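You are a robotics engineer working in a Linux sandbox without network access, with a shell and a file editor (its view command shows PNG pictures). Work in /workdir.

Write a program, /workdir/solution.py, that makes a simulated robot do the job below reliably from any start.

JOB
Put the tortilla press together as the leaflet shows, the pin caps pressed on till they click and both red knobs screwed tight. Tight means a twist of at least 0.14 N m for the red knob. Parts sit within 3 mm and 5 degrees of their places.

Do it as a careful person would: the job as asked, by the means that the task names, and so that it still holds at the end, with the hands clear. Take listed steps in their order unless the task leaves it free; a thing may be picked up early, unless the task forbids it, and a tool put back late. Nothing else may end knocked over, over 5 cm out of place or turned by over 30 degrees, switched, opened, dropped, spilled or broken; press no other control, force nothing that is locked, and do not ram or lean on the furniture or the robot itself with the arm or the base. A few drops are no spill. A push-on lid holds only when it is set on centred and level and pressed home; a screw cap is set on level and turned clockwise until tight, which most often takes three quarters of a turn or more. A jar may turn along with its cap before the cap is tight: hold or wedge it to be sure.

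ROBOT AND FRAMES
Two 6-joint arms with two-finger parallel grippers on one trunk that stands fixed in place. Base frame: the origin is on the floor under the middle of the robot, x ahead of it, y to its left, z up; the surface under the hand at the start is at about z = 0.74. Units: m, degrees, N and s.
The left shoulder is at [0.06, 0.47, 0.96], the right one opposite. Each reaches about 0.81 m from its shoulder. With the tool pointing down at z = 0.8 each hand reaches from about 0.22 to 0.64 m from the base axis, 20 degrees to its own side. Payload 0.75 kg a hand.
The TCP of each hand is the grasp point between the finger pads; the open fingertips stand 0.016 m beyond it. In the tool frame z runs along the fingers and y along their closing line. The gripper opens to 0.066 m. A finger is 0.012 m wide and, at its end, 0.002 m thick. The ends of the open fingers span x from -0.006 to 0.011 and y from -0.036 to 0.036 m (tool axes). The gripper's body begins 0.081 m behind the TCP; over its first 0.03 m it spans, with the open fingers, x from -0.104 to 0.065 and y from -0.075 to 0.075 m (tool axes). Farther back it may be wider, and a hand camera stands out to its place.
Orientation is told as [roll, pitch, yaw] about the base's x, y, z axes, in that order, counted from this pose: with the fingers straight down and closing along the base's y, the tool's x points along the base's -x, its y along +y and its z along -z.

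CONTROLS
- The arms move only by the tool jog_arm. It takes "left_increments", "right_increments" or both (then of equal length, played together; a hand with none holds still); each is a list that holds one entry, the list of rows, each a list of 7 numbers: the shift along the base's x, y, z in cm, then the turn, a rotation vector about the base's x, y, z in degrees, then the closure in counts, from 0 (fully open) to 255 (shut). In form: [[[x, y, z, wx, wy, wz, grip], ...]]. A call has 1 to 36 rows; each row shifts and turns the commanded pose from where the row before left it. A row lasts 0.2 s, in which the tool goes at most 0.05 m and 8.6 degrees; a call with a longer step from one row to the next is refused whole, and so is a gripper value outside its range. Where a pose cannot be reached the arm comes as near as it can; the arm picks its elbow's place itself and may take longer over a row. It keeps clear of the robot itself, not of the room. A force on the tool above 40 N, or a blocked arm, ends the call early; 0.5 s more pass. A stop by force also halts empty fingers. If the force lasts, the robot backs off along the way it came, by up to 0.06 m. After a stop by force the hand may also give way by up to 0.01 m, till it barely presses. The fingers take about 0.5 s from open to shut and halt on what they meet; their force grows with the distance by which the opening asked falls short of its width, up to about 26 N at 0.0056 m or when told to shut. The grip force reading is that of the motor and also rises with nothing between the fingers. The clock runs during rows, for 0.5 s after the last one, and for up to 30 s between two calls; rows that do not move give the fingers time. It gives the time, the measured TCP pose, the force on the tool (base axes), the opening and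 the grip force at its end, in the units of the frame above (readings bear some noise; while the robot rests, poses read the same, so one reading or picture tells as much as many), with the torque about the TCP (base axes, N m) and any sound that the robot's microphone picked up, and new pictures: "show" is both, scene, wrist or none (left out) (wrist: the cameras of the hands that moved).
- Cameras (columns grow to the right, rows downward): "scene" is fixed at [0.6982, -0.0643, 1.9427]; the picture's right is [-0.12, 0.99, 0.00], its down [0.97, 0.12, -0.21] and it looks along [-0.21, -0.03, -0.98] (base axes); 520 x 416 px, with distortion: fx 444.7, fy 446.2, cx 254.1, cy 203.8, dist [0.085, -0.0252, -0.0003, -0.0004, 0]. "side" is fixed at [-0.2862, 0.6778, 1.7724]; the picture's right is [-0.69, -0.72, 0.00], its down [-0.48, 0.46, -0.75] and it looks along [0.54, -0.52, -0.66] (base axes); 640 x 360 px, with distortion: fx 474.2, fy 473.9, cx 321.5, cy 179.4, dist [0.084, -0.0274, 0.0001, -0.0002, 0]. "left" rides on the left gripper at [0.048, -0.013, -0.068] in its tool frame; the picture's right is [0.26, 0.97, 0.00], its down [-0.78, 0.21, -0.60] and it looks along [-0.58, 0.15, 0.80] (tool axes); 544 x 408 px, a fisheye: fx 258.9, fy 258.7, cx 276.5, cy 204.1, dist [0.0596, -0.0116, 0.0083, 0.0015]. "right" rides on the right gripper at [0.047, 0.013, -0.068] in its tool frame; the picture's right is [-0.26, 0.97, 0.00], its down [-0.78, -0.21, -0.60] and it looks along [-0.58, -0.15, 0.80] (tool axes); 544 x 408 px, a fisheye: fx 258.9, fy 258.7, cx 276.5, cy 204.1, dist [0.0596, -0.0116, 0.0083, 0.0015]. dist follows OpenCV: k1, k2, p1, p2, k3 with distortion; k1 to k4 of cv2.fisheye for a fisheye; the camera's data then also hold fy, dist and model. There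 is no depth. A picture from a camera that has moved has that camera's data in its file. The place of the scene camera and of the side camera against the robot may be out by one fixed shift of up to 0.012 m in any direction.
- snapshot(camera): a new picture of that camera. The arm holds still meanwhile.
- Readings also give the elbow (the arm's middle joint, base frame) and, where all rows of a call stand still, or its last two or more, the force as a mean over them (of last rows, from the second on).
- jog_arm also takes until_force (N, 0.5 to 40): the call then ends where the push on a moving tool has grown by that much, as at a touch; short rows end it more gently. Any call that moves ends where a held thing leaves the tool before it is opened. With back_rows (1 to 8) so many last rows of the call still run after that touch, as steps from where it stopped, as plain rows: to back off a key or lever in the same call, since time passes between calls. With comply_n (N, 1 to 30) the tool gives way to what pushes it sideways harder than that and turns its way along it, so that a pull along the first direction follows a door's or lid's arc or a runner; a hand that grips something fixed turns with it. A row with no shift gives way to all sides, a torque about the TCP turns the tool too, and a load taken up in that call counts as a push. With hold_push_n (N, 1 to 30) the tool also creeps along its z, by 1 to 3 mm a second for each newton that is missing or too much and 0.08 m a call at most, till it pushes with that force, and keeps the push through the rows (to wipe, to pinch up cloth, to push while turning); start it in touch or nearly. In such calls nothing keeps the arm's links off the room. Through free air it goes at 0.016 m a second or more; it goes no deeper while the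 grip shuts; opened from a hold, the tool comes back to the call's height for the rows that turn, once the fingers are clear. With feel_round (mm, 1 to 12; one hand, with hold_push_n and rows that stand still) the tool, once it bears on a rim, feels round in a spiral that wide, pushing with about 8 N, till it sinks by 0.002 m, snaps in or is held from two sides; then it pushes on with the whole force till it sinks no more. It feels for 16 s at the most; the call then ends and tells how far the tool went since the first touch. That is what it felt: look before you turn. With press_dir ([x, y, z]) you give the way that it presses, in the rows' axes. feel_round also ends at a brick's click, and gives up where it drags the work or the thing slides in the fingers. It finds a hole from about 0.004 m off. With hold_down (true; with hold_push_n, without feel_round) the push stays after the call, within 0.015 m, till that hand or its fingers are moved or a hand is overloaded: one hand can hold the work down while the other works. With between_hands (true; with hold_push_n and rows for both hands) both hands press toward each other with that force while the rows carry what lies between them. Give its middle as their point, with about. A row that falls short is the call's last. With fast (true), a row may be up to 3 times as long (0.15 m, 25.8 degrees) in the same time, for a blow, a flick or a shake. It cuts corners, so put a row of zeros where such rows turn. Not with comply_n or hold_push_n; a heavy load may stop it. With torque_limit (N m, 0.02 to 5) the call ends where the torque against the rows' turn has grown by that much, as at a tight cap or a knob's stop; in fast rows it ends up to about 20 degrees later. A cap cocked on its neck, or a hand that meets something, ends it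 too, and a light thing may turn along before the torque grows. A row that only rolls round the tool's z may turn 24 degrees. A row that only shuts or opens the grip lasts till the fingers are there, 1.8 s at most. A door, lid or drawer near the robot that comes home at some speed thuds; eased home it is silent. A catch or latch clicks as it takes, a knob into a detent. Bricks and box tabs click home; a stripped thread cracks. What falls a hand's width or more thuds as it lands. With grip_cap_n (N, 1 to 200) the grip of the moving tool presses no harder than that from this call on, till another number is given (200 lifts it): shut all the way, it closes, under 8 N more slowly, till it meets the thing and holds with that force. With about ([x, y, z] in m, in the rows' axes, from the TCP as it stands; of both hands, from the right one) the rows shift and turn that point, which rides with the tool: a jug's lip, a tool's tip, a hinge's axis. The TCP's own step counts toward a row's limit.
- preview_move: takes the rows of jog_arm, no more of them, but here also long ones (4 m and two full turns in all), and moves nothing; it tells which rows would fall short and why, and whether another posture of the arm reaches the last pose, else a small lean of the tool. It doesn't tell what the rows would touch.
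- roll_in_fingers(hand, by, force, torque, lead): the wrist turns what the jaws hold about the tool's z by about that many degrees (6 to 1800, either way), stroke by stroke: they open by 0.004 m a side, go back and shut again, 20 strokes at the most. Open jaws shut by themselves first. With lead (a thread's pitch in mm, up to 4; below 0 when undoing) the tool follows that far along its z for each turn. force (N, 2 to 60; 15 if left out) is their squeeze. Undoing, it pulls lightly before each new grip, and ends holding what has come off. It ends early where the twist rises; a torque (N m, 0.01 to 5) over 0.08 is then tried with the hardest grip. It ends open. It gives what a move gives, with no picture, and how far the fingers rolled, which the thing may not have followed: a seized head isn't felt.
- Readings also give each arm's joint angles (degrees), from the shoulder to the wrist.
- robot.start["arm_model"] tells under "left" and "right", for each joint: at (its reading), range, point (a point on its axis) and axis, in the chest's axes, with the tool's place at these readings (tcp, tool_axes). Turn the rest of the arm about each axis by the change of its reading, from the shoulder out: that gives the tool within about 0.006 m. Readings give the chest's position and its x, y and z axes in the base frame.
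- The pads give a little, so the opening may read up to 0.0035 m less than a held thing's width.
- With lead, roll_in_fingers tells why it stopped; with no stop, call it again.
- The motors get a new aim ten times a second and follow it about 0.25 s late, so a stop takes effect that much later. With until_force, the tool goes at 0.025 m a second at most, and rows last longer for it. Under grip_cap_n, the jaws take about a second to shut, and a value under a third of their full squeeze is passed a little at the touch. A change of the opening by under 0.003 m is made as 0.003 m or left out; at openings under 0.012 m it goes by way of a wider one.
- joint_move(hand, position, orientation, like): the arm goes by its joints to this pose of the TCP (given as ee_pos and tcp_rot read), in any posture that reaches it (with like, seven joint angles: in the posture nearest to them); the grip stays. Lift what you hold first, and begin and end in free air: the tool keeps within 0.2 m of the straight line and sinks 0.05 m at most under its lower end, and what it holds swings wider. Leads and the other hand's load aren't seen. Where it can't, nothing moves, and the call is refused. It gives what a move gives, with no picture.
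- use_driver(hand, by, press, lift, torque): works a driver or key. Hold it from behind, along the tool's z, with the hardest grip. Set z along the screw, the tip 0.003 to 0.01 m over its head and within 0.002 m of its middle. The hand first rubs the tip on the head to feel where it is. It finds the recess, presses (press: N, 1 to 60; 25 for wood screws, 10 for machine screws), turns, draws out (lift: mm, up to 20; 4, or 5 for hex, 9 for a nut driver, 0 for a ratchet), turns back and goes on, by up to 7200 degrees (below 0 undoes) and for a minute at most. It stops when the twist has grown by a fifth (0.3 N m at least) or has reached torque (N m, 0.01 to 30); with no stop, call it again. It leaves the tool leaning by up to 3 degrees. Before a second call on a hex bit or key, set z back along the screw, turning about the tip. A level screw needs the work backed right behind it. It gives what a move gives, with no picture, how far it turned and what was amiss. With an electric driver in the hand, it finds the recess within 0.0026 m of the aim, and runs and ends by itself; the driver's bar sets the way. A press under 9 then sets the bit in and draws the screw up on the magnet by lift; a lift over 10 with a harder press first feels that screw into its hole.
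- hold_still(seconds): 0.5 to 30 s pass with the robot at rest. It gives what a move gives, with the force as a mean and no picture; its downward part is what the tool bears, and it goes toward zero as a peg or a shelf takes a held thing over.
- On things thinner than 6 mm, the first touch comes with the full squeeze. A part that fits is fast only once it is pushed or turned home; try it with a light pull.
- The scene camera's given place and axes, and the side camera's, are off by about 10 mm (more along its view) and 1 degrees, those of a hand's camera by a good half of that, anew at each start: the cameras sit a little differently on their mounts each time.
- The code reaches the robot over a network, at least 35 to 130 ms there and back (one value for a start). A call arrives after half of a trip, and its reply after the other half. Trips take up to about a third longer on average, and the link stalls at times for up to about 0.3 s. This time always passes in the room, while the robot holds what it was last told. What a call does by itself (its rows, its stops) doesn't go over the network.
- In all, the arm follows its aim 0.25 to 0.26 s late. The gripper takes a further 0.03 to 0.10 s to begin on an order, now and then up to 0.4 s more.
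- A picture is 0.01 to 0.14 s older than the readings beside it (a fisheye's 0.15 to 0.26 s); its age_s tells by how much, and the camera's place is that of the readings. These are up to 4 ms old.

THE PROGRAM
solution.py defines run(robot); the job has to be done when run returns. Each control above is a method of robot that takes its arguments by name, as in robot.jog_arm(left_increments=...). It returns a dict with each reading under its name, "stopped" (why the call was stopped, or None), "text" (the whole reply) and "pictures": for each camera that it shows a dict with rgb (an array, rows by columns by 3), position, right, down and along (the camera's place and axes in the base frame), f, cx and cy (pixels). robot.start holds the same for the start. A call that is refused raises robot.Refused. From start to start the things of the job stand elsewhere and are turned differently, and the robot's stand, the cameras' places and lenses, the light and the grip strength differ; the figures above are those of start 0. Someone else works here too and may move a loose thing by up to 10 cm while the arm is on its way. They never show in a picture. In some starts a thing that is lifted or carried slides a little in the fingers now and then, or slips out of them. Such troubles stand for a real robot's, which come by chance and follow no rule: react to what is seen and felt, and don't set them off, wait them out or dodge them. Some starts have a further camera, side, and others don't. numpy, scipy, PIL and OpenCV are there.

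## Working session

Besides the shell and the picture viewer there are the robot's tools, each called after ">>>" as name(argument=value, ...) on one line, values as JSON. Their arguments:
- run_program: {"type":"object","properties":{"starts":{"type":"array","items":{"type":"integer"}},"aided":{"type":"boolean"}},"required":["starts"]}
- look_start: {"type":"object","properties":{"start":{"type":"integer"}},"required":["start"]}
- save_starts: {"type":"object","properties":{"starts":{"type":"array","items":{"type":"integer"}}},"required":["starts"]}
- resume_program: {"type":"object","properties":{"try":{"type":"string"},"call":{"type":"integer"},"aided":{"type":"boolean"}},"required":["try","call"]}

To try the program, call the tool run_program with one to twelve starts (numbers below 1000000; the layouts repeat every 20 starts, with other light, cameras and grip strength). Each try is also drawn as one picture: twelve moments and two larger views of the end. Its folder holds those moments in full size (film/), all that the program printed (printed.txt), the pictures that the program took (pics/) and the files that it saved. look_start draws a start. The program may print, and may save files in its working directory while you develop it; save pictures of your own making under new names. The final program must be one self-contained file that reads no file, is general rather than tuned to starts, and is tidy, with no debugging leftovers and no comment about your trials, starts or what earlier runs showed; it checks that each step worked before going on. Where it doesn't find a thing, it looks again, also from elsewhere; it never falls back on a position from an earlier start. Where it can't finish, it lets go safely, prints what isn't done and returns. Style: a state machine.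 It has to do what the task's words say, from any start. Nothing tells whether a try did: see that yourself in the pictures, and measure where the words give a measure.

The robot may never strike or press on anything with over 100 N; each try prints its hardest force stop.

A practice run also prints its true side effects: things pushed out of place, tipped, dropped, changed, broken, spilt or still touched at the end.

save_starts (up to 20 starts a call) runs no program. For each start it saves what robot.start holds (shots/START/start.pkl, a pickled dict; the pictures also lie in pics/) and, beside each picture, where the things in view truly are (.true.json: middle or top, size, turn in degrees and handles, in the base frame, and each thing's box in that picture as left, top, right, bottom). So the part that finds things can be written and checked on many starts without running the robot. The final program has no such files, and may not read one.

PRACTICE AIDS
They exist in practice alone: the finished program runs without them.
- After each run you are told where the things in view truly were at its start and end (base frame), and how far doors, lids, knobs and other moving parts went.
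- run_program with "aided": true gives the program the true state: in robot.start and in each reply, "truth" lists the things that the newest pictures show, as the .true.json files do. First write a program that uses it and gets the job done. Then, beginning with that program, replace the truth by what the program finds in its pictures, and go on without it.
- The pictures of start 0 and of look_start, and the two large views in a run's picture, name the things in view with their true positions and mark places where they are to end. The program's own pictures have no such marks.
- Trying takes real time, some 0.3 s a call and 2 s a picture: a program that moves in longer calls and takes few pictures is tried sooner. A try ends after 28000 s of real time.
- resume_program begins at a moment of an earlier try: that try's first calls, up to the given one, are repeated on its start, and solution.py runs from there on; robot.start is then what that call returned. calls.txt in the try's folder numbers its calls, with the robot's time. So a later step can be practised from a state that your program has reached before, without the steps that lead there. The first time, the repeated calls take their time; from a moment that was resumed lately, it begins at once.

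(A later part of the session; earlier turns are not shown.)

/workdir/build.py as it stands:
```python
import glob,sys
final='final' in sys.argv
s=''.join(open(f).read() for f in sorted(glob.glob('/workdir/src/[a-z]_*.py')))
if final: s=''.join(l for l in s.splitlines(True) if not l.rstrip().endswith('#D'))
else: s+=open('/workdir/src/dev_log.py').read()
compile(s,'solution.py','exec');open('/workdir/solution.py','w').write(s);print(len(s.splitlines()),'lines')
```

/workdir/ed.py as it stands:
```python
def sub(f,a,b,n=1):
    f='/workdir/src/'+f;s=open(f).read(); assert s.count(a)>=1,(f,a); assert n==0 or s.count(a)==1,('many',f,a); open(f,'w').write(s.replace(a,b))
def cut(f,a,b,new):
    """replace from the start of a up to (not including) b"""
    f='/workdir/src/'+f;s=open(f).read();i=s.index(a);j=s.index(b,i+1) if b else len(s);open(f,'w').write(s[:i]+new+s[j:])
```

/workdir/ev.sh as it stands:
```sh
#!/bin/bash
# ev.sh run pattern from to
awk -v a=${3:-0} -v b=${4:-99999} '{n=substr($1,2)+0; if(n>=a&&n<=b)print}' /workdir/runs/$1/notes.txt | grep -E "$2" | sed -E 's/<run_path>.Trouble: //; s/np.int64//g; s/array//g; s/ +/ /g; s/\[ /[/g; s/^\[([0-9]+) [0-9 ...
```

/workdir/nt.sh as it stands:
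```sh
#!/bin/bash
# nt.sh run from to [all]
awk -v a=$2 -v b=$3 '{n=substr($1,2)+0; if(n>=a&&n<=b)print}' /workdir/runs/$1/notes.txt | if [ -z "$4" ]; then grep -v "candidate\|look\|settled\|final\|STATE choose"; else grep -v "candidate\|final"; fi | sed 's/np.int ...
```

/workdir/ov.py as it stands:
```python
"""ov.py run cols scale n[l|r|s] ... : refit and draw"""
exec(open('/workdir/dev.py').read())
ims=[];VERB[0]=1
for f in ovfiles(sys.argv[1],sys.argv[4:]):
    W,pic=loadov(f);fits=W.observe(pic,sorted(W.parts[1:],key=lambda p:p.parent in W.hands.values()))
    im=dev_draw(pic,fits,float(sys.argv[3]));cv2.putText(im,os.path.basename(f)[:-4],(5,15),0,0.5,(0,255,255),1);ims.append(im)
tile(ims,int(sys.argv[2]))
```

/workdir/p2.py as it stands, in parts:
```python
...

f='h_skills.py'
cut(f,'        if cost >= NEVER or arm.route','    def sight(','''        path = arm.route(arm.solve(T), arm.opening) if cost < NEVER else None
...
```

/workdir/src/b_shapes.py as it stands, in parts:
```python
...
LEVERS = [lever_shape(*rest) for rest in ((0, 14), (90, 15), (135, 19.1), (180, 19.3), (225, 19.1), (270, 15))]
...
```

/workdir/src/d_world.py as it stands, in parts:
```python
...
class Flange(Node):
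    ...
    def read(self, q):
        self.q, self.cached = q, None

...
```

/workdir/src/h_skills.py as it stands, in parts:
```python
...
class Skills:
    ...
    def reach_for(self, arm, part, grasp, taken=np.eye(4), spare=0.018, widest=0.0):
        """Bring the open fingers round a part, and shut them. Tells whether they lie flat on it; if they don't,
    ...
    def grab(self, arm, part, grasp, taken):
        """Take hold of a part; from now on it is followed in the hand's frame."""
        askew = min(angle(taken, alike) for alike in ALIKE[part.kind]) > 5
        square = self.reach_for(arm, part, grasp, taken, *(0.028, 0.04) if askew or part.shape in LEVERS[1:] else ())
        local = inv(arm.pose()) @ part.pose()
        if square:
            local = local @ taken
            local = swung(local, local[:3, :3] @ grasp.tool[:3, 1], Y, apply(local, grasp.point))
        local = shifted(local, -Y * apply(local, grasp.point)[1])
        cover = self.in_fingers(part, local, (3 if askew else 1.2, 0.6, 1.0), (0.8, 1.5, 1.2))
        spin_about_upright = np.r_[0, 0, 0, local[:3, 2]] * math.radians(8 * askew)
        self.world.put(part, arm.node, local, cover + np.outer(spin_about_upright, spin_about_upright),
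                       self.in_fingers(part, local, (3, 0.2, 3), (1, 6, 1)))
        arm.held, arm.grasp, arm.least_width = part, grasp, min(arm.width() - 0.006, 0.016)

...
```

>>> resume_program(try="029_start51", call=503)

```text
start 51: the program ran to its end; ended at 999 s after 75 calls; force stops 0; side effects: none; picture: runs/030_start51/film.png
truly, at the start (base frame, m): press base middle [0.475, -0.109, 0.756], turned 2.0 degrees; short upright middle [0.373, -0.506, 0.781], turned -86.0 degrees; tall upright middle [0.483, 0.083, 0.795], turned 31.0 degrees; short upright middle [0.437, -0.373, 0.781], turned -1.0 degrees; tall upright middle [0.64, 0.019, 0.795], turned 32.0 degrees; pressing plate middle [0.607, -0.43, 0.763], turned -82.0 degrees; press lever middle [0.612, 0.305, 0.759], turned 78.0 degrees; hinge pin middle [0.368, 0.202, 0.761], turned -81.0 degrees; hinge pin middle [0.377, 0.146, 0.761], turned -81.0 degrees; red knob middle [0.517, -0.258, 0.758], turned -22.0 degrees; red knob middle [0.461, 0.241, 0.758], turned -95.0 degrees; pin cap middle [0.309, -0.285, 0.751], turned -126.0 degrees; pin cap middle [0.335, -0.423, 0.751], turned -65.0 degrees; pin rest middle [0.375, 0.174, 0.751], turned -81.0 degrees
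truly, at the end (base frame, m): press base middle [0.37, 0.0, 0.756], turned -1.0 degrees; short upright middle [0.261, 0.029, 0.781], turned -2.0 degrees; tall upright middle [0.481, 0.024, 0.795], turned 177.0 degrees; short upright middle [0.26, -0.024, 0.781], turned 178.0 degrees; tall upright middle [0.48, -0.028, 0.795], turned -1.0 degrees; pressing plate middle [0.352, 0.0, 0.795], turned 178.0 degrees; press lever middle [0.568, 0.302, 0.756], turned 101.0 degrees; hinge pin middle [0.261, 0.005, 0.804], turned 178.0 degrees; hinge pin middle [0.377, 0.146, 0.761], turned -81.0 degrees; red knob middle [0.517, -0.258, 0.758], turned -22.0 degrees; red knob middle [0.461, 0.241, 0.758], turned -95.0 degrees; pin cap middle [0.26, -0.042, 0.804], turned 178.0 degrees; pin cap middle [0.335, -0.423, 0.751], turned -65.0 degrees; pin rest middle [0.375, 0.174, 0.751], turned -81.0 degrees
Setback: the lever wasn't gripped squarely.
Setback: the lever wasn't gripped squarely.
Setback: the lever wasn't gripped squarely.
Setback: the lever wasn't gripped squarely.
Setback: the lever wasn't gripped squarely.
Not done: lever, lever's pin, lever's cap, plate's knob, lever's knob.
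```

```bash
cd /workdir && W=200 ./nt.sh 030_start51 480 600 all | head -24; python3 ov.py 030_start51 2 1.2 505l 507l
```

```text
[503 850] resumed 850.4 850.5
[503 850] drift [([0., 0., 0., 0., 0., 0.]), ([-0.003, 0.01 , -0.007, -0.002, -0.007, -0.001])]
[503 850] == STATE plan
[503 850] carry lever cost 10.9 direct 10.9 ((0), (32)) []
[503 850] == STATE take
[505 857] look left lever:0.96/225/1.4 rest:0.94/40/1.5 knob:0.90/44/0.8
[507 860] look left lever:0.96/228/0.6 rest:0.93/11/0.8 knob:0.84/51/1.5
[507 860] settled left 0 0.8
[509 862] settled left 1 0.9
[510 864] gripped lever 40.0 force 26.0
[512 867] TROUBLE <run_path>.Trouble: the lever wasn't gripped squarely ['run', 'take', 'pick_up', 'grab', 'reach_for']
[512 867] == STATE recover
[512 867] == STATE take_stock
[514 873] look scene 
[514 873] == STATE plan
[514 873] carry lever cost 11.3 direct 11.3 ((0), (31)) []
[514 873] == STATE take
[516 880] look left lever:0.98/208/1.3 rest:0.99/28/0.7 knob:0.91/43/0.5
[518 882] look left lever:0.96/210/0.6 knob:0.85/40/0.6
[518 882] settled left 0 1.1
[519 884] settled left 0 1.1
[520 885] gripped lever 40.0 force 25.6
[522 888] TROUBLE <run_path>.Trouble: the lever wasn't gripped squarely ['run', 'take', 'pick_up', 'grab', 'reach_for']
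[522 888] == STATE recover
```

```bash
cd /workdir && export OMP_NUM_THREADS=1 && python3 - <<'E'
exec(open('ed.py').read())
sub('h_skills.py','''        square = self.reach_for(arm, part, grasp, taken, *(0.028, 0.04) if askew or part.shape in LEVERS[1:] else ())''','''        widest = 0.039 if askew else 0.043 * (part.shape in LEVERS[1:])
        square = self.reach_for(arm, part, grasp, taken, 0.028 if widest else 0.018, widest)''')
E
python3 build.py
```

```text
2947 lines
```

>>> resume_program(try="029_start51", call=503)

```text
start 51: the program ran to its end; ended at 1958 s after 655 calls; force stops 0; side effects: none; picture: runs/031_start51/film.png
truly, at the start (base frame, m): press base middle [0.475, -0.109, 0.756], turned 2.0 degrees; short upright middle [0.373, -0.506, 0.781], turned -86.0 degrees; tall upright middle [0.483, 0.083, 0.795], turned 31.0 degrees; short upright middle [0.437, -0.373, 0.781], turned -1.0 degrees; tall upright middle [0.64, 0.019, 0.795], turned 32.0 degrees; pressing plate middle [0.607, -0.43, 0.763], turned -82.0 degrees; press lever middle [0.612, 0.305, 0.759], turned 78.0 degrees; hinge pin middle [0.368, 0.202, 0.761], turned -81.0 degrees; hinge pin middle [0.377, 0.146, 0.761], turned -81.0 degrees; red knob middle [0.517, -0.258, 0.758], turned -22.0 degrees; red knob middle [0.461, 0.241, 0.758], turned -95.0 degrees; pin cap middle [0.309, -0.285, 0.751], turned -126.0 degrees; pin cap middle [0.335, -0.423, 0.751], turned -65.0 degrees; pin rest middle [0.375, 0.174, 0.751], turned -81.0 degrees
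truly, at the end (base frame, m): press base middle [0.37, -0.001, 0.756], turned -2.0 degrees; short upright middle [0.262, 0.029, 0.781], turned -2.0 degrees; tall upright middle [0.481, 0.022, 0.795], turned 178.0 degrees; short upright middle [0.26, -0.023, 0.781], turned 178.0 degrees; tall upright middle [0.479, -0.031, 0.795], turned -2.0 degrees; pressing plate middle [0.351, 0.0, 0.795], turned 178.0 degrees; press lever middle [0.354, -0.001, 0.837], turned 178.0 degrees; hinge pin middle [0.261, 0.004, 0.804], turned 178.0 degrees; hinge pin middle [0.48, -0.004, 0.832], turned 178.0 degrees; red knob middle [0.235, 0.004, 0.864], turned 130.0 degrees; red knob middle [0.428, 0.055, 0.808], turned -142.0 degrees; pin cap middle [0.26, -0.043, 0.804], turned 178.0 degrees; pin cap middle [0.479, -0.051, 0.832], turned 178.0 degrees; pin rest middle [0.375, 0.175, 0.751], turned -82.0 degrees
The press is put together.
```

```bash
cd /workdir && export OMP_NUM_THREADS=1 && W=170 ./ev.sh 031_start51 "roll|TROUBLE|carry lever|gripped lever" | head -20; rm -rf src_old10; cp -r src src_old10; python3 dry.py $(seq 0 19) 2>&1 | grep -v "put together" | cut -c1-160
```

```text
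503 carry lever cost 10.9 direct 10.9 ((0), (32)) []
512 gripped lever 40.0 force 25.9
539 roll 90
542 carry lever cost 11.3 direct 11.3 ((0), (31)) []
551 gripped lever 27.4 force 26.0
578 roll 0
596 roll 0
599 carry lever cost 2.3 direct 2.3 ((0), (6)) []
606 gripped lever 29.6 force 26.4
0 sim 1673 pics 320 cpu 21 surve (short l*) (DRAG base l) (DRAG base l) (short l) (short r) (tall l) (tall l*) (tall r) (DRAG plate r) (plate r) (pin l) (cap r)
1 sim 1690 pics 326 cpu 22 surve (DRAG base r) (short r) (short r*) (short r) (tall l) (tall l*) (tall r) (cap r*) (DRAG plate r) (plate r) (pin l) (cap r) (cap
2 sim 1642 pics 320 cpu 22 surve (knob l*) (knob r*) (DRAG base r) (short r) (short r) (tall l*) (tall l) (tall r) (plate r*) (plate r) (pin l) (cap r) (cap r) 
3 sim 1678 pics 324 cpu 23 surve (short r*) (tall l*) (tall l*) (knob l*) (DRAG base r) (short r) (short r) (tall l) (tall l) (plate r) (pin l) (cap r) (cap r) 
4 sim 1612 pics 310 cpu 19 surve (knob l*) (knob l*) (DRAG base r) (short r) (short r) (tall l) (tall l*) (tall r) (plate r) (pin l) (cap r) (cap r) (cap r) (DR
5 sim 1694 pics 322 cpu 22 surve (DRAG base r) (short r) (short r) (tall r) (tall l*) (tall l) (plate r) (pin l) (cap r) (cap r) (cap r) (lever l*) (lever l) (p
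6 sim 1623 pics 316 cpu 20 surve (DRAG base r) (short r) (short r) (tall l*) (tall l) (tall r*) (tall r) (plate r) (pin l) (cap r) (cap r) (lever l) (pin l) (ca
7 sim 1640 pics 320 cpu 20 surve (short r*) (tall l*) (DRAG base r) (short r) (short r) (tall l) (tall l*) (tall r) (DRAG plate r) (plate r) (pin l) (cap r) (ca
8 sim 1709 pics 326 cpu 19 surve (short r*) (tall l*) (DRAG base r) (short r) (short r) (tall l) (tall l*) (tall r) (plate r*) (plate r) (pin l) (cap r) (cap r)
9 sim 1670 pics 326 cpu 21 surve (short r*) (tall l*) (tall l*) (DRAG base r) (short r) (short r) (tall l) (tall l) (plate r*) (plate r) (pin l) (cap r) (cap r)
10 sim 1707 pics 318 cpu 20 surve (short r*) (tall l*) (DRAG base r) (short r) (short r) (tall l) (tall l*) (tall r) (plate r) (pin l) (cap r) (cap r) (cap r) (
11 sim 1607 pics 314 cpu 18 surve (tall l*) (DRAG base r) (short r) (short r) (tall l) (tall l*) (tall r) (DRAG plate r) (plate r) (pin l) (cap r) (cap r) (cap 
12 sim 1578 pics 310 cpu 16 surve (DRAG base r) (short r) (short r) (tall l) (tall l*) (tall r) (plate r) (pin l) (cap r) (cap r) (lever l) (pin l) (cap r) (cap
13 sim 1722 pics 326 cpu 22 surve (knob l*) (tall l*) (DRAG base r) (short r) (short r*) (short r) (tall l) (tall l*) (tall r) (cap r*) (DRAG plate r) (plate r)
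14 sim 1649 pics 312 cpu 20 surve (DRAG base r) (short r) (short r) (tall l) (tall l*) (tall r) (DRAG plate r) (plate r) (pin l) (cap r) (cap r) (DRAG lever l) 
15 sim 1614 pics 308 cpu 15 surve (DRAG base r) (short r) (short r) (tall l) (tall l*) (tall r) (DRAG plate r) (plate r) (pin l) (cap r) (cap r) (lever l) (pin 
16 sim 1615 pics 310 cpu 18 surve (tall l*) (tall r*) (DRAG base r) (short r) (short r) (tall l) (tall r) (plate r) (pin l) (cap r) (cap r) (cap r) (lever l) (p
17 sim 1671 pics 324 cpu 19 surve (tall l*) (short r*) (DRAG base r) (short r) (short r) (tall l) (tall l*) (tall r) (DRAG plate r) (plate r) (pin l) (cap r) (c
18 sim 1621 pics 314 cpu 17 surve (knob l*) (tall l*) (DRAG base r) (short r) (short r) (tall l) (tall l*) (tall r) (plate r) (pin l) (cap r) (cap r) (lever l) 
19 sim 1520 pics 304 cpu 15 surve (DRAG base l) (short r) (short l) (tall l) (tall l*) (tall r) (plate r) (pin l) (cap r) (cap r) (cap r) (lever l) (pin l) (cap
```

```bash
cd /workdir && cat src/i_mount.py
```

```text
# ---------------------------------------------------------------- mounting the parts

# For each kind: the shift from which it is brought in, how far out it is just clear of its seat, how far out it can be
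# left and still stay (all in mm), and the standard deviations (mm, degrees) by which it can move in its seat.
FITS = {
    "short": ((41, 0, 0), 40, 45, (4, 0.3, 0.2), (0.4, 0.5, 1)),
    "tall": ((-41, 0, 0), 40, 45, (4, 0.3, 0.2), (0.4, 0.5, 1)),
    "plate": ((0, 0, 57), 35.5, 6, (3, 3, 0.2), (0.1, 0.1, 1.5)),
    "lever": ((0, 0, 40), 35.5, 6, (3, 3, 0.2), (0.1, 0.1, 1.5)),
    "pin": ((0, -93, 0), 93, 25, (2, 4, 0.4), (0.4, 0.01, 0.6)),
    "cap": ((0, 22, 0), 15.5, 7, (2, 3, 0.4), (0.4, 5, 0.6)),
    "knob": ((0, 0, 20), 13, 8, (0.3, 0.3, 2), (0.3, 0.3, 0.01)),
}
# For each kind: how far from its place it is aimed, and the steps by which the aim is varied (mm).
AIMS = {
    "short": ((0, 0, 0),), "tall": ((0, 0, 0),), "plate": ((0, 0.4, 0), Y * 0.8), "lever": ((0, 0.4, 0), Y * 0.8),
    "pin": ((0, 0, 0), X, Z), "cap": ((0, 0, 0.7), Z, X), "knob": ((0, 0, 0), X, Y),
}
THREAD_PITCH, THREAD_TURNS = 0.001, 6
TIGHT = 0.25


class Seat:
    """Where a part of some kind belongs: its pose in the host's frame. `lead` is the point of the part that has to
    find its way in, and `needs` are the seats that it is joined to. It is `fast` once its part is pinned or tight."""

    def __init__(self, name, kind, host, place, yaw=0, lead=(0, 0, 0), sides=SIDES, needs=()):
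        self.name, self.kind, self.host, self.sides, self.needs = name, kind, host, sides, needs
        self.local, self.lead = frame(np.array(place) / 1000, turn(Z, yaw)), np.array(lead) / 1000
        entry, mouth, stays, *play = FITS[kind]
        self.outward, self.play = unit(np.array(entry)), sigmas(*play)
        self.depth, self.mouth, self.stays = norm(entry) / 1000, mouth / 1000, stays / 1000
        self.part, self.done, self.inspected, self.fast, self.misses = None, False, False, False, 0

    def pose(self, out=0.0, host=None):
        """The part's pose when it is `out` metres from home."""
        return (self.host.pose() if host is None else host) @ shifted(self.local, self.outward * out)

    def inward(self):
        return -self.host.pose()[:3, :3] @ self.outward

    def offset(self, part, point=np.zeros(3)):
        """How far a point of the part is from its place, in the host's frame."""
        return apply(inv(self.host.pose()) @ part.pose(), point) - apply(self.local, point)

    def out(self, part):
        return self.offset(part) @ self.outward

    def aside(self, part):
        return norm(self.offset(part) - self.out(part) * self.outward)

    def holds(self, part):
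        """Whether a part is so far in this seat that it will stay."""
        return (self.kind == part.kind and -0.008 < self.out(part) < self.stays and self.aside(part) < 0.005
                and angle(self.home(part), part.pose()) < 15)

    def astray(self, point):
        """How far a point of the mounted part has slid from its place."""
        return norm(self.offset(self.part, point)[:2])

    def host_risen(self):
        """How far the plate or lever that this seat is on stands above its place here."""
        return self.needs[0].offset(self.host, self.local[:3, 3])[2]

    def home(self, part):
        """The seated pose that is turned most like the part."""
        poses = self.pose() @ ALIKE[self.kind]
        return poses[np.argmax(np.einsum("nij,ij->n", poses[:, :3, :3], part.pose()[:3, :3]))]

    def aim(self):
        """How far from its place the part is aimed, in the host's frame. A pin or a cap is aimed at what it has to meet,
        as that stands; after each miss a part is aimed a little to another side."""
        bias, *across = (np.array(v) / 1000 for v in AIMS[self.kind])
        tries = [np.zeros(3)] + [side * size for size in (1, -1, 2, -2) for side in across]
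        met = np.mean([seat.offset(seat.part, seat.lead)[0] for seat in self.needs]) if self.kind in ("pin", "cap") else 0.0
        return bias + tries[self.misses % len(tries)] + X * np.clip(met, -0.004, 0.004)

    def goal(self, part, out, rise=0.0):
        """The pose to which the part is steered when it is to be `out` metres from home."""
        return shifted(self.home(part), self.host.pose()[:3, :3] @ (self.outward * out + self.aim()) + Z * rise)

    def tool(self, part, out, rise=0.0):
        """The pose of the hand that holds the part there."""
        return self.goal(part, out, rise) @ inv(part.local)

    def station(self, world, host=None):
        home, entry = (self.pose(out, host) @ ALIKE[self.kind] for out in (0.003, self.depth))
        return Station(world, self.kind, np.stack([home, entry, lifted(entry, 0.025)], 1), sides=self.sides)


class Fitter(Skills):
    """How each kind of part is mounted. Each fit_ method begins with the part in a hand, before its seat or partly
    in it, ends with the hand open and drawn back, and tells whether the part is home."""

    def post_watcher(self, arm, seat):
        """Have the other hand's camera watch the held part's way in. Returns the cameras to use."""
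        part, base = arm.held, self.base.pose()
        poses = [seat.goal(part, out) for out in (seat.depth + 0.01, seat.depth / 2, 0.0)]
        tools = [T @ inv(part.local) for T in poses]
        room = [(part.shape, T) for T in poses]
        room += [solid for T in (*tools, backed(tools[-1], 0.05)) for solid in self.world.arm_shapes(arm.side, T)]
        targets = [apply(poses[0], seat.lead), apply(poses[1], seat.lead), apply(poses[0], seat.lead * 0.6)]
        toward = (targets[0] - base[:3, 3]) @ base[:3, 0] * base[:3, 0] + Z * 0.08
        if part.kind == "knob":
            room += [(PALM, seat.tool(part, 0.0) @ frame(R=turn(Z, a))) for a in range(0, 360, 45)]
            toward = Z * 0.3 - Y * arm.sign
        return SIDES if self.watch(targets, toward, [self.other(arm)], extra=room) else [arm.side]

    def line_up(self, arm, seat, cameras, rise=0.0, tolerance=0.001):
        """Bring the held part to where its way in begins, unless it is in already."""
        part = arm.held
        if seat.part is not part:
            self.align(arm, lambda: seat.goal(part, seat.depth + 0.004, 0.008), cameras, [part, seat.host], 0.003, tries=2)
            if seat.depth > seat.mouth + 0.01:
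                self.align(arm, lambda: seat.goal(part, seat.mouth + 0.009), cameras, [part], 0.002, seat.lead, tries=1)
            self.align(arm, lambda: seat.goal(part, seat.mouth, rise), cameras, [part], tolerance, seat.lead, seat.inward())

    def feed(self, arm, seat, cameras, until, forces, step, rise=0.0, free_till=np.inf):
        """Push the held part along its way in till it is `until` from home; where it sticks, push harder, from the
        first of the two forces up to the second. It touches nothing while it is farther out than `free_till`."""
        part, trim, (force, most), stalls = arm.held, np.zeros(3), forces, 0
        while seat.out(part) > until + 0.0007 and force <= most and stalls < 2:
            out = seat.out(part)
            T = shifted(seat.tool(part, max(out - step, until - 0.0005), rise), seat.host.pose()[:3, :3] @ trim)
            if out - step > free_till:
                arm.line(T, 0.004)
            else:
                arm.push(T, seat.inward() * force, apply(part.local, seat.lead))
                drift = (seat.offset(part, seat.lead) - seat.aim() - Z * rise) * (part.kind == "pin", 0, 1)
                trim = np.clip(trim - 0.6 * drift, -0.0012, 0.0012)
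                self.world.loosen(self.base, sigmas((0.7, 0.7, 0), (0, 0, 0.2)))
            self.check_hold(arm)
            self.look(*cameras)
            note("feed %.1f" % force, dev_pose(seat, part), self.base.pose()[:2, 3] * 1000)  #D
            if out - seat.out(part) < 0.35 * min(step, out - until + 0.002):
                force, free_till, stalls = force + 0.5, np.inf, stalls + (seat.out(part) < until + 0.002)

    def set_down(self, arm, seat, out, force):
        """Lower the held part till it is `out` above its seat or sinks no more."""
        part = arm.held
        for extra in (0, 1.5, 3):
            before = seat.out(part)
            arm.push(seat.tool(part, out), -Z * (force + extra))
            note("down", dev_pose(seat, part))  #D
            if seat.out(part) < out + 0.0008 or extra and before - seat.out(part) < 0.0002:
                break

    def seated_pose(self, seat, part):
        """The held part's pose in the host's frame, as far as the seat leaves it free to differ from home."""
        offset = twist_to(seat.home(part), part.pose()).reshape(2, 3) @ seat.host.pose()[:3, :3]
        return nudged(seat.local, offset.ravel() * (seat.play > sigmas(1, 1.2)))

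    def leave(self, arm, seat, force=0.0):
        """Let go of the held part in its seat, still pushing it home with this force."""
        part, seat.part, seat.misses = arm.held, arm.held, 0
        self.release(arm, seat.host, self.seated_pose(seat, part), seat.play * 0.5 + sigmas(0.2, 0), seat.play, seat.inward() * force)
        self.sight(arm, part)
        note("left", part.kind, dev_pose(seat, part))  #D

    def draw_out(self, arm, seat):
        """Draw the held part back out of its seat. Tells whether it came free, rather than taking the base along."""
        while seat.out(arm.held) < seat.depth:
            before, way = seat.out(arm.held), -seat.inward() * 0.015
            arm.line(shifted(arm.pose(), way), 0.005, free=False)
            self.world.loosen(self.base, np.outer(*[np.r_[way * (1, 1, 0), 0, 0, 0] / 3] * 2) + np.diag(sigmas((1, 1, 0), (0, 0, 1)) ** 2))
            self.look(arm.side, "scene")
            if seat.out(arm.held) < before + 0.004:
                return not seat.holds(arm.held)
        return True

    def touch_down(self, arm, seat):
        """Stand the held upright on the table before its slot: that tells its height better than the pictures do."""
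        part, T, heights = arm.held, seat.tool(arm.held, seat.mouth, -0.002), []
        for force in (2.5, 3.5, 4.5):
            arm.push(T, -Z * force)
            heights.append(arm.pose()[2, 3])
            note("touch", force, dev_pose(seat, part))  #D
            if len(heights) > 1 and heights[-2] - heights[-1] < 0.0003:
                break
        self.world.stands_level(part, self.base)
        arm.push(seat.tool(part, seat.mouth, 0.0008), np.zeros(3))

    def fit_upright(self, arm, seat):
        part = arm.held
        self.line_up(arm, seat, [arm.side], rise=0.003)
        if seat.part is not part:
            self.touch_down(arm, seat)
        self.feed(arm, seat, [arm.side], 0.0, (0.8, 2.9), 0.004, 0.0008)
        self.leave(arm, seat, 0.7)
        return seat.out(part) < 0.0015

    def pass_gate(self, arm, seat, cameras):
        """Lower the held bar's end between the tops of its uprights. If it lands on one, it tips in the fingers."""
        part = arm.held
        for attempt in range(7):
            arm.line(seat.tool(part, seat.mouth - 0.009), 0.004, free=False)
            self.world.loosen(part, self.in_fingers(part, part.local, (0.2, 0.1, 0.2), (0.1, 1.5, 0.1)))
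            self.look(*cameras)
            note("gate", dev_pose(seat, part))  #D
            if seat.offset(part, seat.lead)[2] < seat.mouth - 0.005:
                return
            arm.line(seat.tool(part, seat.mouth + 0.002), 0.004, free=False)
            seat.misses += attempt > 0
            self.align(arm, lambda: seat.goal(part, seat.mouth), cameras, [part], 0.0007, seat.lead, Z)
        raise Trouble(f"the {seat.name} doesn't go between its uprights")

    def fit_bar(self, arm, seat):
        """The plate or the lever: lowered between two uprights so that its hole lines up with theirs."""
        part, cameras = arm.held, self.post_watcher(arm, seat)
        self.line_up(arm, seat, cameras, tolerance=0.0007)
        if seat.part is not part:
            self.pass_gate(arm, seat, cameras)
            arm.line(seat.tool(part, 0.015), 0.004, free=False)
            self.look(*cameras)
            note("lower", dev_pose(seat, part))  #D
        self.align(arm, lambda: seat.goal(part, 0.004), cameras, [part], 0.0009, seat.lead, Z)
        if seat.offset(part, seat.lead)[2] > 0.009 or angle(seat.home(part), part.pose()) > 3:
            raise Trouble(f"the {seat.name} is caught on its way down")
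        self.set_down(arm, seat, 0.0, 1.5)
        self.leave(arm, seat)
        self.look(*cameras)
        note("left", part.kind, dev_pose(seat, part))  #D
        return (seat.astray(seat.lead) < 0.0018 and seat.astray(np.zeros(3)) < 0.002
                and seat.offset(part, seat.lead)[2] < 0.0025 and angle(seat.pose(), part.pose()) < 1.5)

    def fit_pin(self, arm, seat):
        pin, cameras = arm.held, self.post_watcher(arm, seat)
        self.line_up(arm, seat, cameras)
        for most in (2, 2, 2.5, 3, 4):
            self.feed(arm, seat, cameras, 0.002, (0.5, most), 0.006, free_till=0.08)
            if seat.out(pin) < 0.008:
                break
            arm.push(seat.tool(pin, seat.out(pin) + 0.006), np.zeros(3))
            seat.misses += 1
        if seat.out(pin) > seat.stays:
            for joined in seat.needs:
                joined.inspected = False
            raise Trouble(f"the {seat.name} won't go through")
        self.leave(arm, seat, 0.7)
        return seat.out(pin) < 0.008

    def fit_cap(self, arm, seat):
        """The other hand takes the pin by its head, and the hands press toward each other till the cap clicks."""
        cap, helper, (pin_seat,) = arm.held, self.other(arm), seat.needs
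        pin = pin_seat.part
        self.grab(helper, pin, *self.planner.hold(pin, [helper.side])[1:])
        self.feed(helper, pin_seat, [helper.side], 0.0008, (0.5, 2), 0.006)
        for _ in range(3):
            self.line_up(arm, seat, SIDES, tolerance=0.0008)
            if self.press_on(arm, helper, seat):
                for joined in (seat, pin_seat, *pin_seat.needs):
                    joined.done = joined.fast = True
                self.leave(arm, seat)
                self.leave(helper, pin_seat)
                return True
            arm.line(seat.tool(cap, seat.depth), 0.005, free=False)
            seat.part, seat.misses = None, seat.misses + 1
            self.world.loosen(cap, cap.play * 0.25)
        cap.certainty = 0.0
        raise Trouble(f"the {seat.name} won't click on")

    def press_on(self, arm, helper, seat):
        """Press the held cap and the held pin together, harder and harder; a cap that bears on the pin's tip is rubbed
        over it till it slips on. Tells whether the cap is on: if no click was heard, it has to stand a pull."""
        cap, pin, (pin_seat,), along = arm.held, helper.held, seat.needs, self.base.pose()[:3, 0]
        axis, bias = seat.inward(), -0.08 * Z - 0.02 * np.sign(seat.local[0, 3]) * along
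        if seat.part is not cap:
            arm.push(seat.tool(cap, 0.009 - pin_seat.out(pin)), axis * 0.3)
        anchor, track = helper.pose(), seat.tool(cap, seat.out(cap))

        def gap():
            return seat.out(cap) + pin_seat.out(pin)

        def press(force, look=False, rub=0.0):
            closed = ((arm.pose() - track) - (helper.pose() - anchor))[:3, 3] @ axis
            self.rig.push({arm: (shifted(track, axis * closed), (bias + axis) * force + rub), helper: (anchor, (bias - axis) * force)})
            if look:
                self.world.loosen(self.base, sigmas((2.5, 2.5, 0), (0, 0, 0.8)))
                self.look(*SIDES)
            note("press %.1f" % force, dev_pose(seat, cap), dev_pose(pin_seat, pin), self.base.pose()[:2, 3] * 1000, rub)  #D

        def stands_pull():
            press(-4.0)
            held = gap() < 0.003
            press(0.0)
            return held

        if seat.part is cap and stands_pull():
            return True
        self.rig.heard, rubs = "", [side * size for size in (1.2, 2.2) for side in (-Z, Z, along, -along)]
        try:
            for force in (1.5, 3, 4.5, 6, 7.5, 9, 11, 13, 15, 17, 19, 21, 23):
                press(force, force == 7.5)
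                while force == 4.5 and gap() > 0.0075 and rubs:
                    press(force, rub=rubs.pop(0))
                if self.rig.heard or force >= 4.5 and gap() > (0.0095 if force < 7.5 else 0.0065):
                    break
        except Trouble:
            force = 0.0
            self.check_hold(arm)
            self.check_hold(helper)
        clicked = bool(self.rig.heard)
        for share in (0.65, 0.3, 0.0):
            press(force * share, not share)
        return gap() < 0.004 and (clicked or stands_pull())

    def fit_knob(self, arm, seat):
        knob, cameras = arm.held, self.post_watcher(arm, seat)
        fresh = seat.part is not knob
        self.allow_rise(seat.needs[0])
        self.line_up(arm, seat, cameras, tolerance=0.0008)
        if fresh:
            for out in (0.007, 0.004):
                self.set_down(arm, seat, out, 1.0)
            self.look(*cameras)
            note("knob", dev_pose(seat, knob))  #D
            if seat.out(knob) > seat.stays:
                seat.misses += 1
                raise Trouble(f"the {seat.name} doesn't go over its stud")
        self.world.put(knob, seat.host, self.seated_pose(seat, knob), seat.play, seat.play)
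        seat.part, arm.held = knob, None
        seat.fast = seat.fast or self.screw(arm, seat, THREAD_TURNS * 360 * fresh)
        if seat.fast:
            self.put_right(arm, seat, cameras)
        self.let_go(arm, 0.044)
        return seat.fast

    def allow_rise(self, bar):
        """The lever's free end may ride up onto the short uprights."""
        if bar.kind == "lever":
            self.world.loosen(bar.part, about(bar.lead, 0, sigmas(0, (0.3, 0.6, 0))))

    def put_right(self, arm, seat, cameras):
        """Screwing shifts the knob's host and the uprights that it is pinned to: lead them back by the knob.
        A lever that has ridden up is rocked down between the short uprights."""
        bar, inward, across = seat.needs[0], seat.needs[0].needs[0].inward(), self.base.pose()[:3, 1]
        arm.relax()
        arm.grip(0.0, most=8)
        for force in (0.5, 1.5, 2.5, 3.5, 4.5):
            for part in self.world.parts:
                if part.parent is self.base:
                    self.world.loosen(part, part.play * 0.3)
            self.world.loosen(self.base, sigmas((1, 1, 0), (0, 0, 0.3)))
            self.allow_rise(bar)
            self.look(*cameras)
            slid, risen = np.mean([upright.out(upright.part) for upright in bar.needs]), seat.host_risen()
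            way = -self.base.pose()[:3, :3] @ bar.offset(bar.part, seat.local[:3, 3]) * (1, 1, risen > 0.0016)
            way += inward * np.clip(slid, 0.0003, 0.0015)
            note("put right %.1f" % force, way * 1000, "slid %.1f risen %.1f" % (slid * 1000, risen * 1000), dev_pose(bar, bar.part), self.base.pose()[:2, 3] * 1000)  #D
            if norm(way) < 0.0011:
                return
            T = shifted(arm.pose(), way)
            for side in (1, -1) if risen > 0.0016 else ():
                arm.push(T, across * side * (1 + 0.3 * force) - Z * (1 + force))
            arm.push(T, unit(way) * force)

    def over_stud(self, arm, seat):
        """The upright pose of the hand round the knob, with the knob's host where it belongs."""
        T = swung(arm.pose(), arm.pose()[:3, 2], -Z, np.zeros(3))
        return frame(apply(seat.needs[0].pose(), seat.local[:3, 3]) + Z * (seat.out(seat.part) + 0.035), T[:3, :3])

    def stroke(self, arm, seat, opening):
        """The angles of the last joint between which the open hand can turn round the knob."""
        angles, q = np.arange(-155, 156, 5), arm.solve(self.over_stud(arm, seat))
        postures = np.c_[np.tile(q[:5], (len(angles), 1)), np.radians(angles)]
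        gaps = Obstacles(self.world, arm.side, [seat.part]).of_arm(postures, opening)
        clear = gaps >= min(0.003, np.percentile(gaps, 35))
        here = np.argmin(np.abs(angles - math.degrees(q[5])) + 1000 * ~clear)
        blocked = np.r_[-1, np.flatnonzero(~clear), len(angles)]
        first, last = angles[blocked[blocked < here].max() + 1], angles[blocked[blocked > here].min() - 1]
        if not clear[here] or last - first < 30:
            raise Trouble(f"there is no room to turn the {seat.name}")
        return first, last

    def screw(self, arm, seat, slack):
        """Turn the knob, stroke by stroke, till it is tight. It should run freely for about `slack` degrees."""
        knob, opening, turned_by, idle = seat.part, 0.041, 0.0, [0.05] * 3
        first, last = self.stroke(arm, seat, opening)
        note("stroke", first, last)  #D
        while turned_by < (THREAD_TURNS + 3) * 360:
            arm.relax()
            arm.grip(opening)
            arm.roll(arm.solve(self.over_stud(arm, seat)), first, free=True)
            arm.settle(self.over_stud(arm, seat), 0.001, tries=3)
            arm.grip(0.0, most=20)
            if arm.width() < 0.028:
                raise Trouble(f"the {seat.name} isn't between the fingers")
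            angle = first
            while angle < last:
                step = min(last - angle, 38 if turned_by < slack - 450 else 11)
                angle, turned_by = angle + step, turned_by + step
                knob.local = shifted(knob.local, -Z * min(THREAD_PITCH * step / 360, max(seat.out(knob), 0)))
                arm.roll(arm.solve(self.over_stud(arm, seat)), angle, -Z * 2)
                idle.append(arm.twist())
                if arm.twist() > np.median(idle) + 0.1 and self.tighten(arm, seat, np.median(idle)):
                    note("tight after", turned_by)  #D
                    return True
            note("stroke done", turned_by, np.round(idle[-6:], 2), (apply(inv(seat.pose()), arm.pose()[:3, 3]) * 1000).round(1))  #D
        return False

    def tighten(self, arm, seat, idle):
        """Turn on in small steps with the full grip. Tells whether the twist rose far enough."""
        arm.grip(0.0)
        twists = [arm.twist() - idle]
        while max(twists) < TIGHT and len(twists) < (9 if twists[-1] > 0.1 else 3):
            arm.roll(arm.solve(self.over_stud(arm, seat)), math.degrees(arm.posture()[5]) + 3 + 7 * twists[-1], -Z * 2)
            twists.append(arm.twist() - idle)
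        note("tighten", np.round(twists, 2), "idle %.2f" % idle)  #D
        return max(twists) > 0.8 * TIGHT
```

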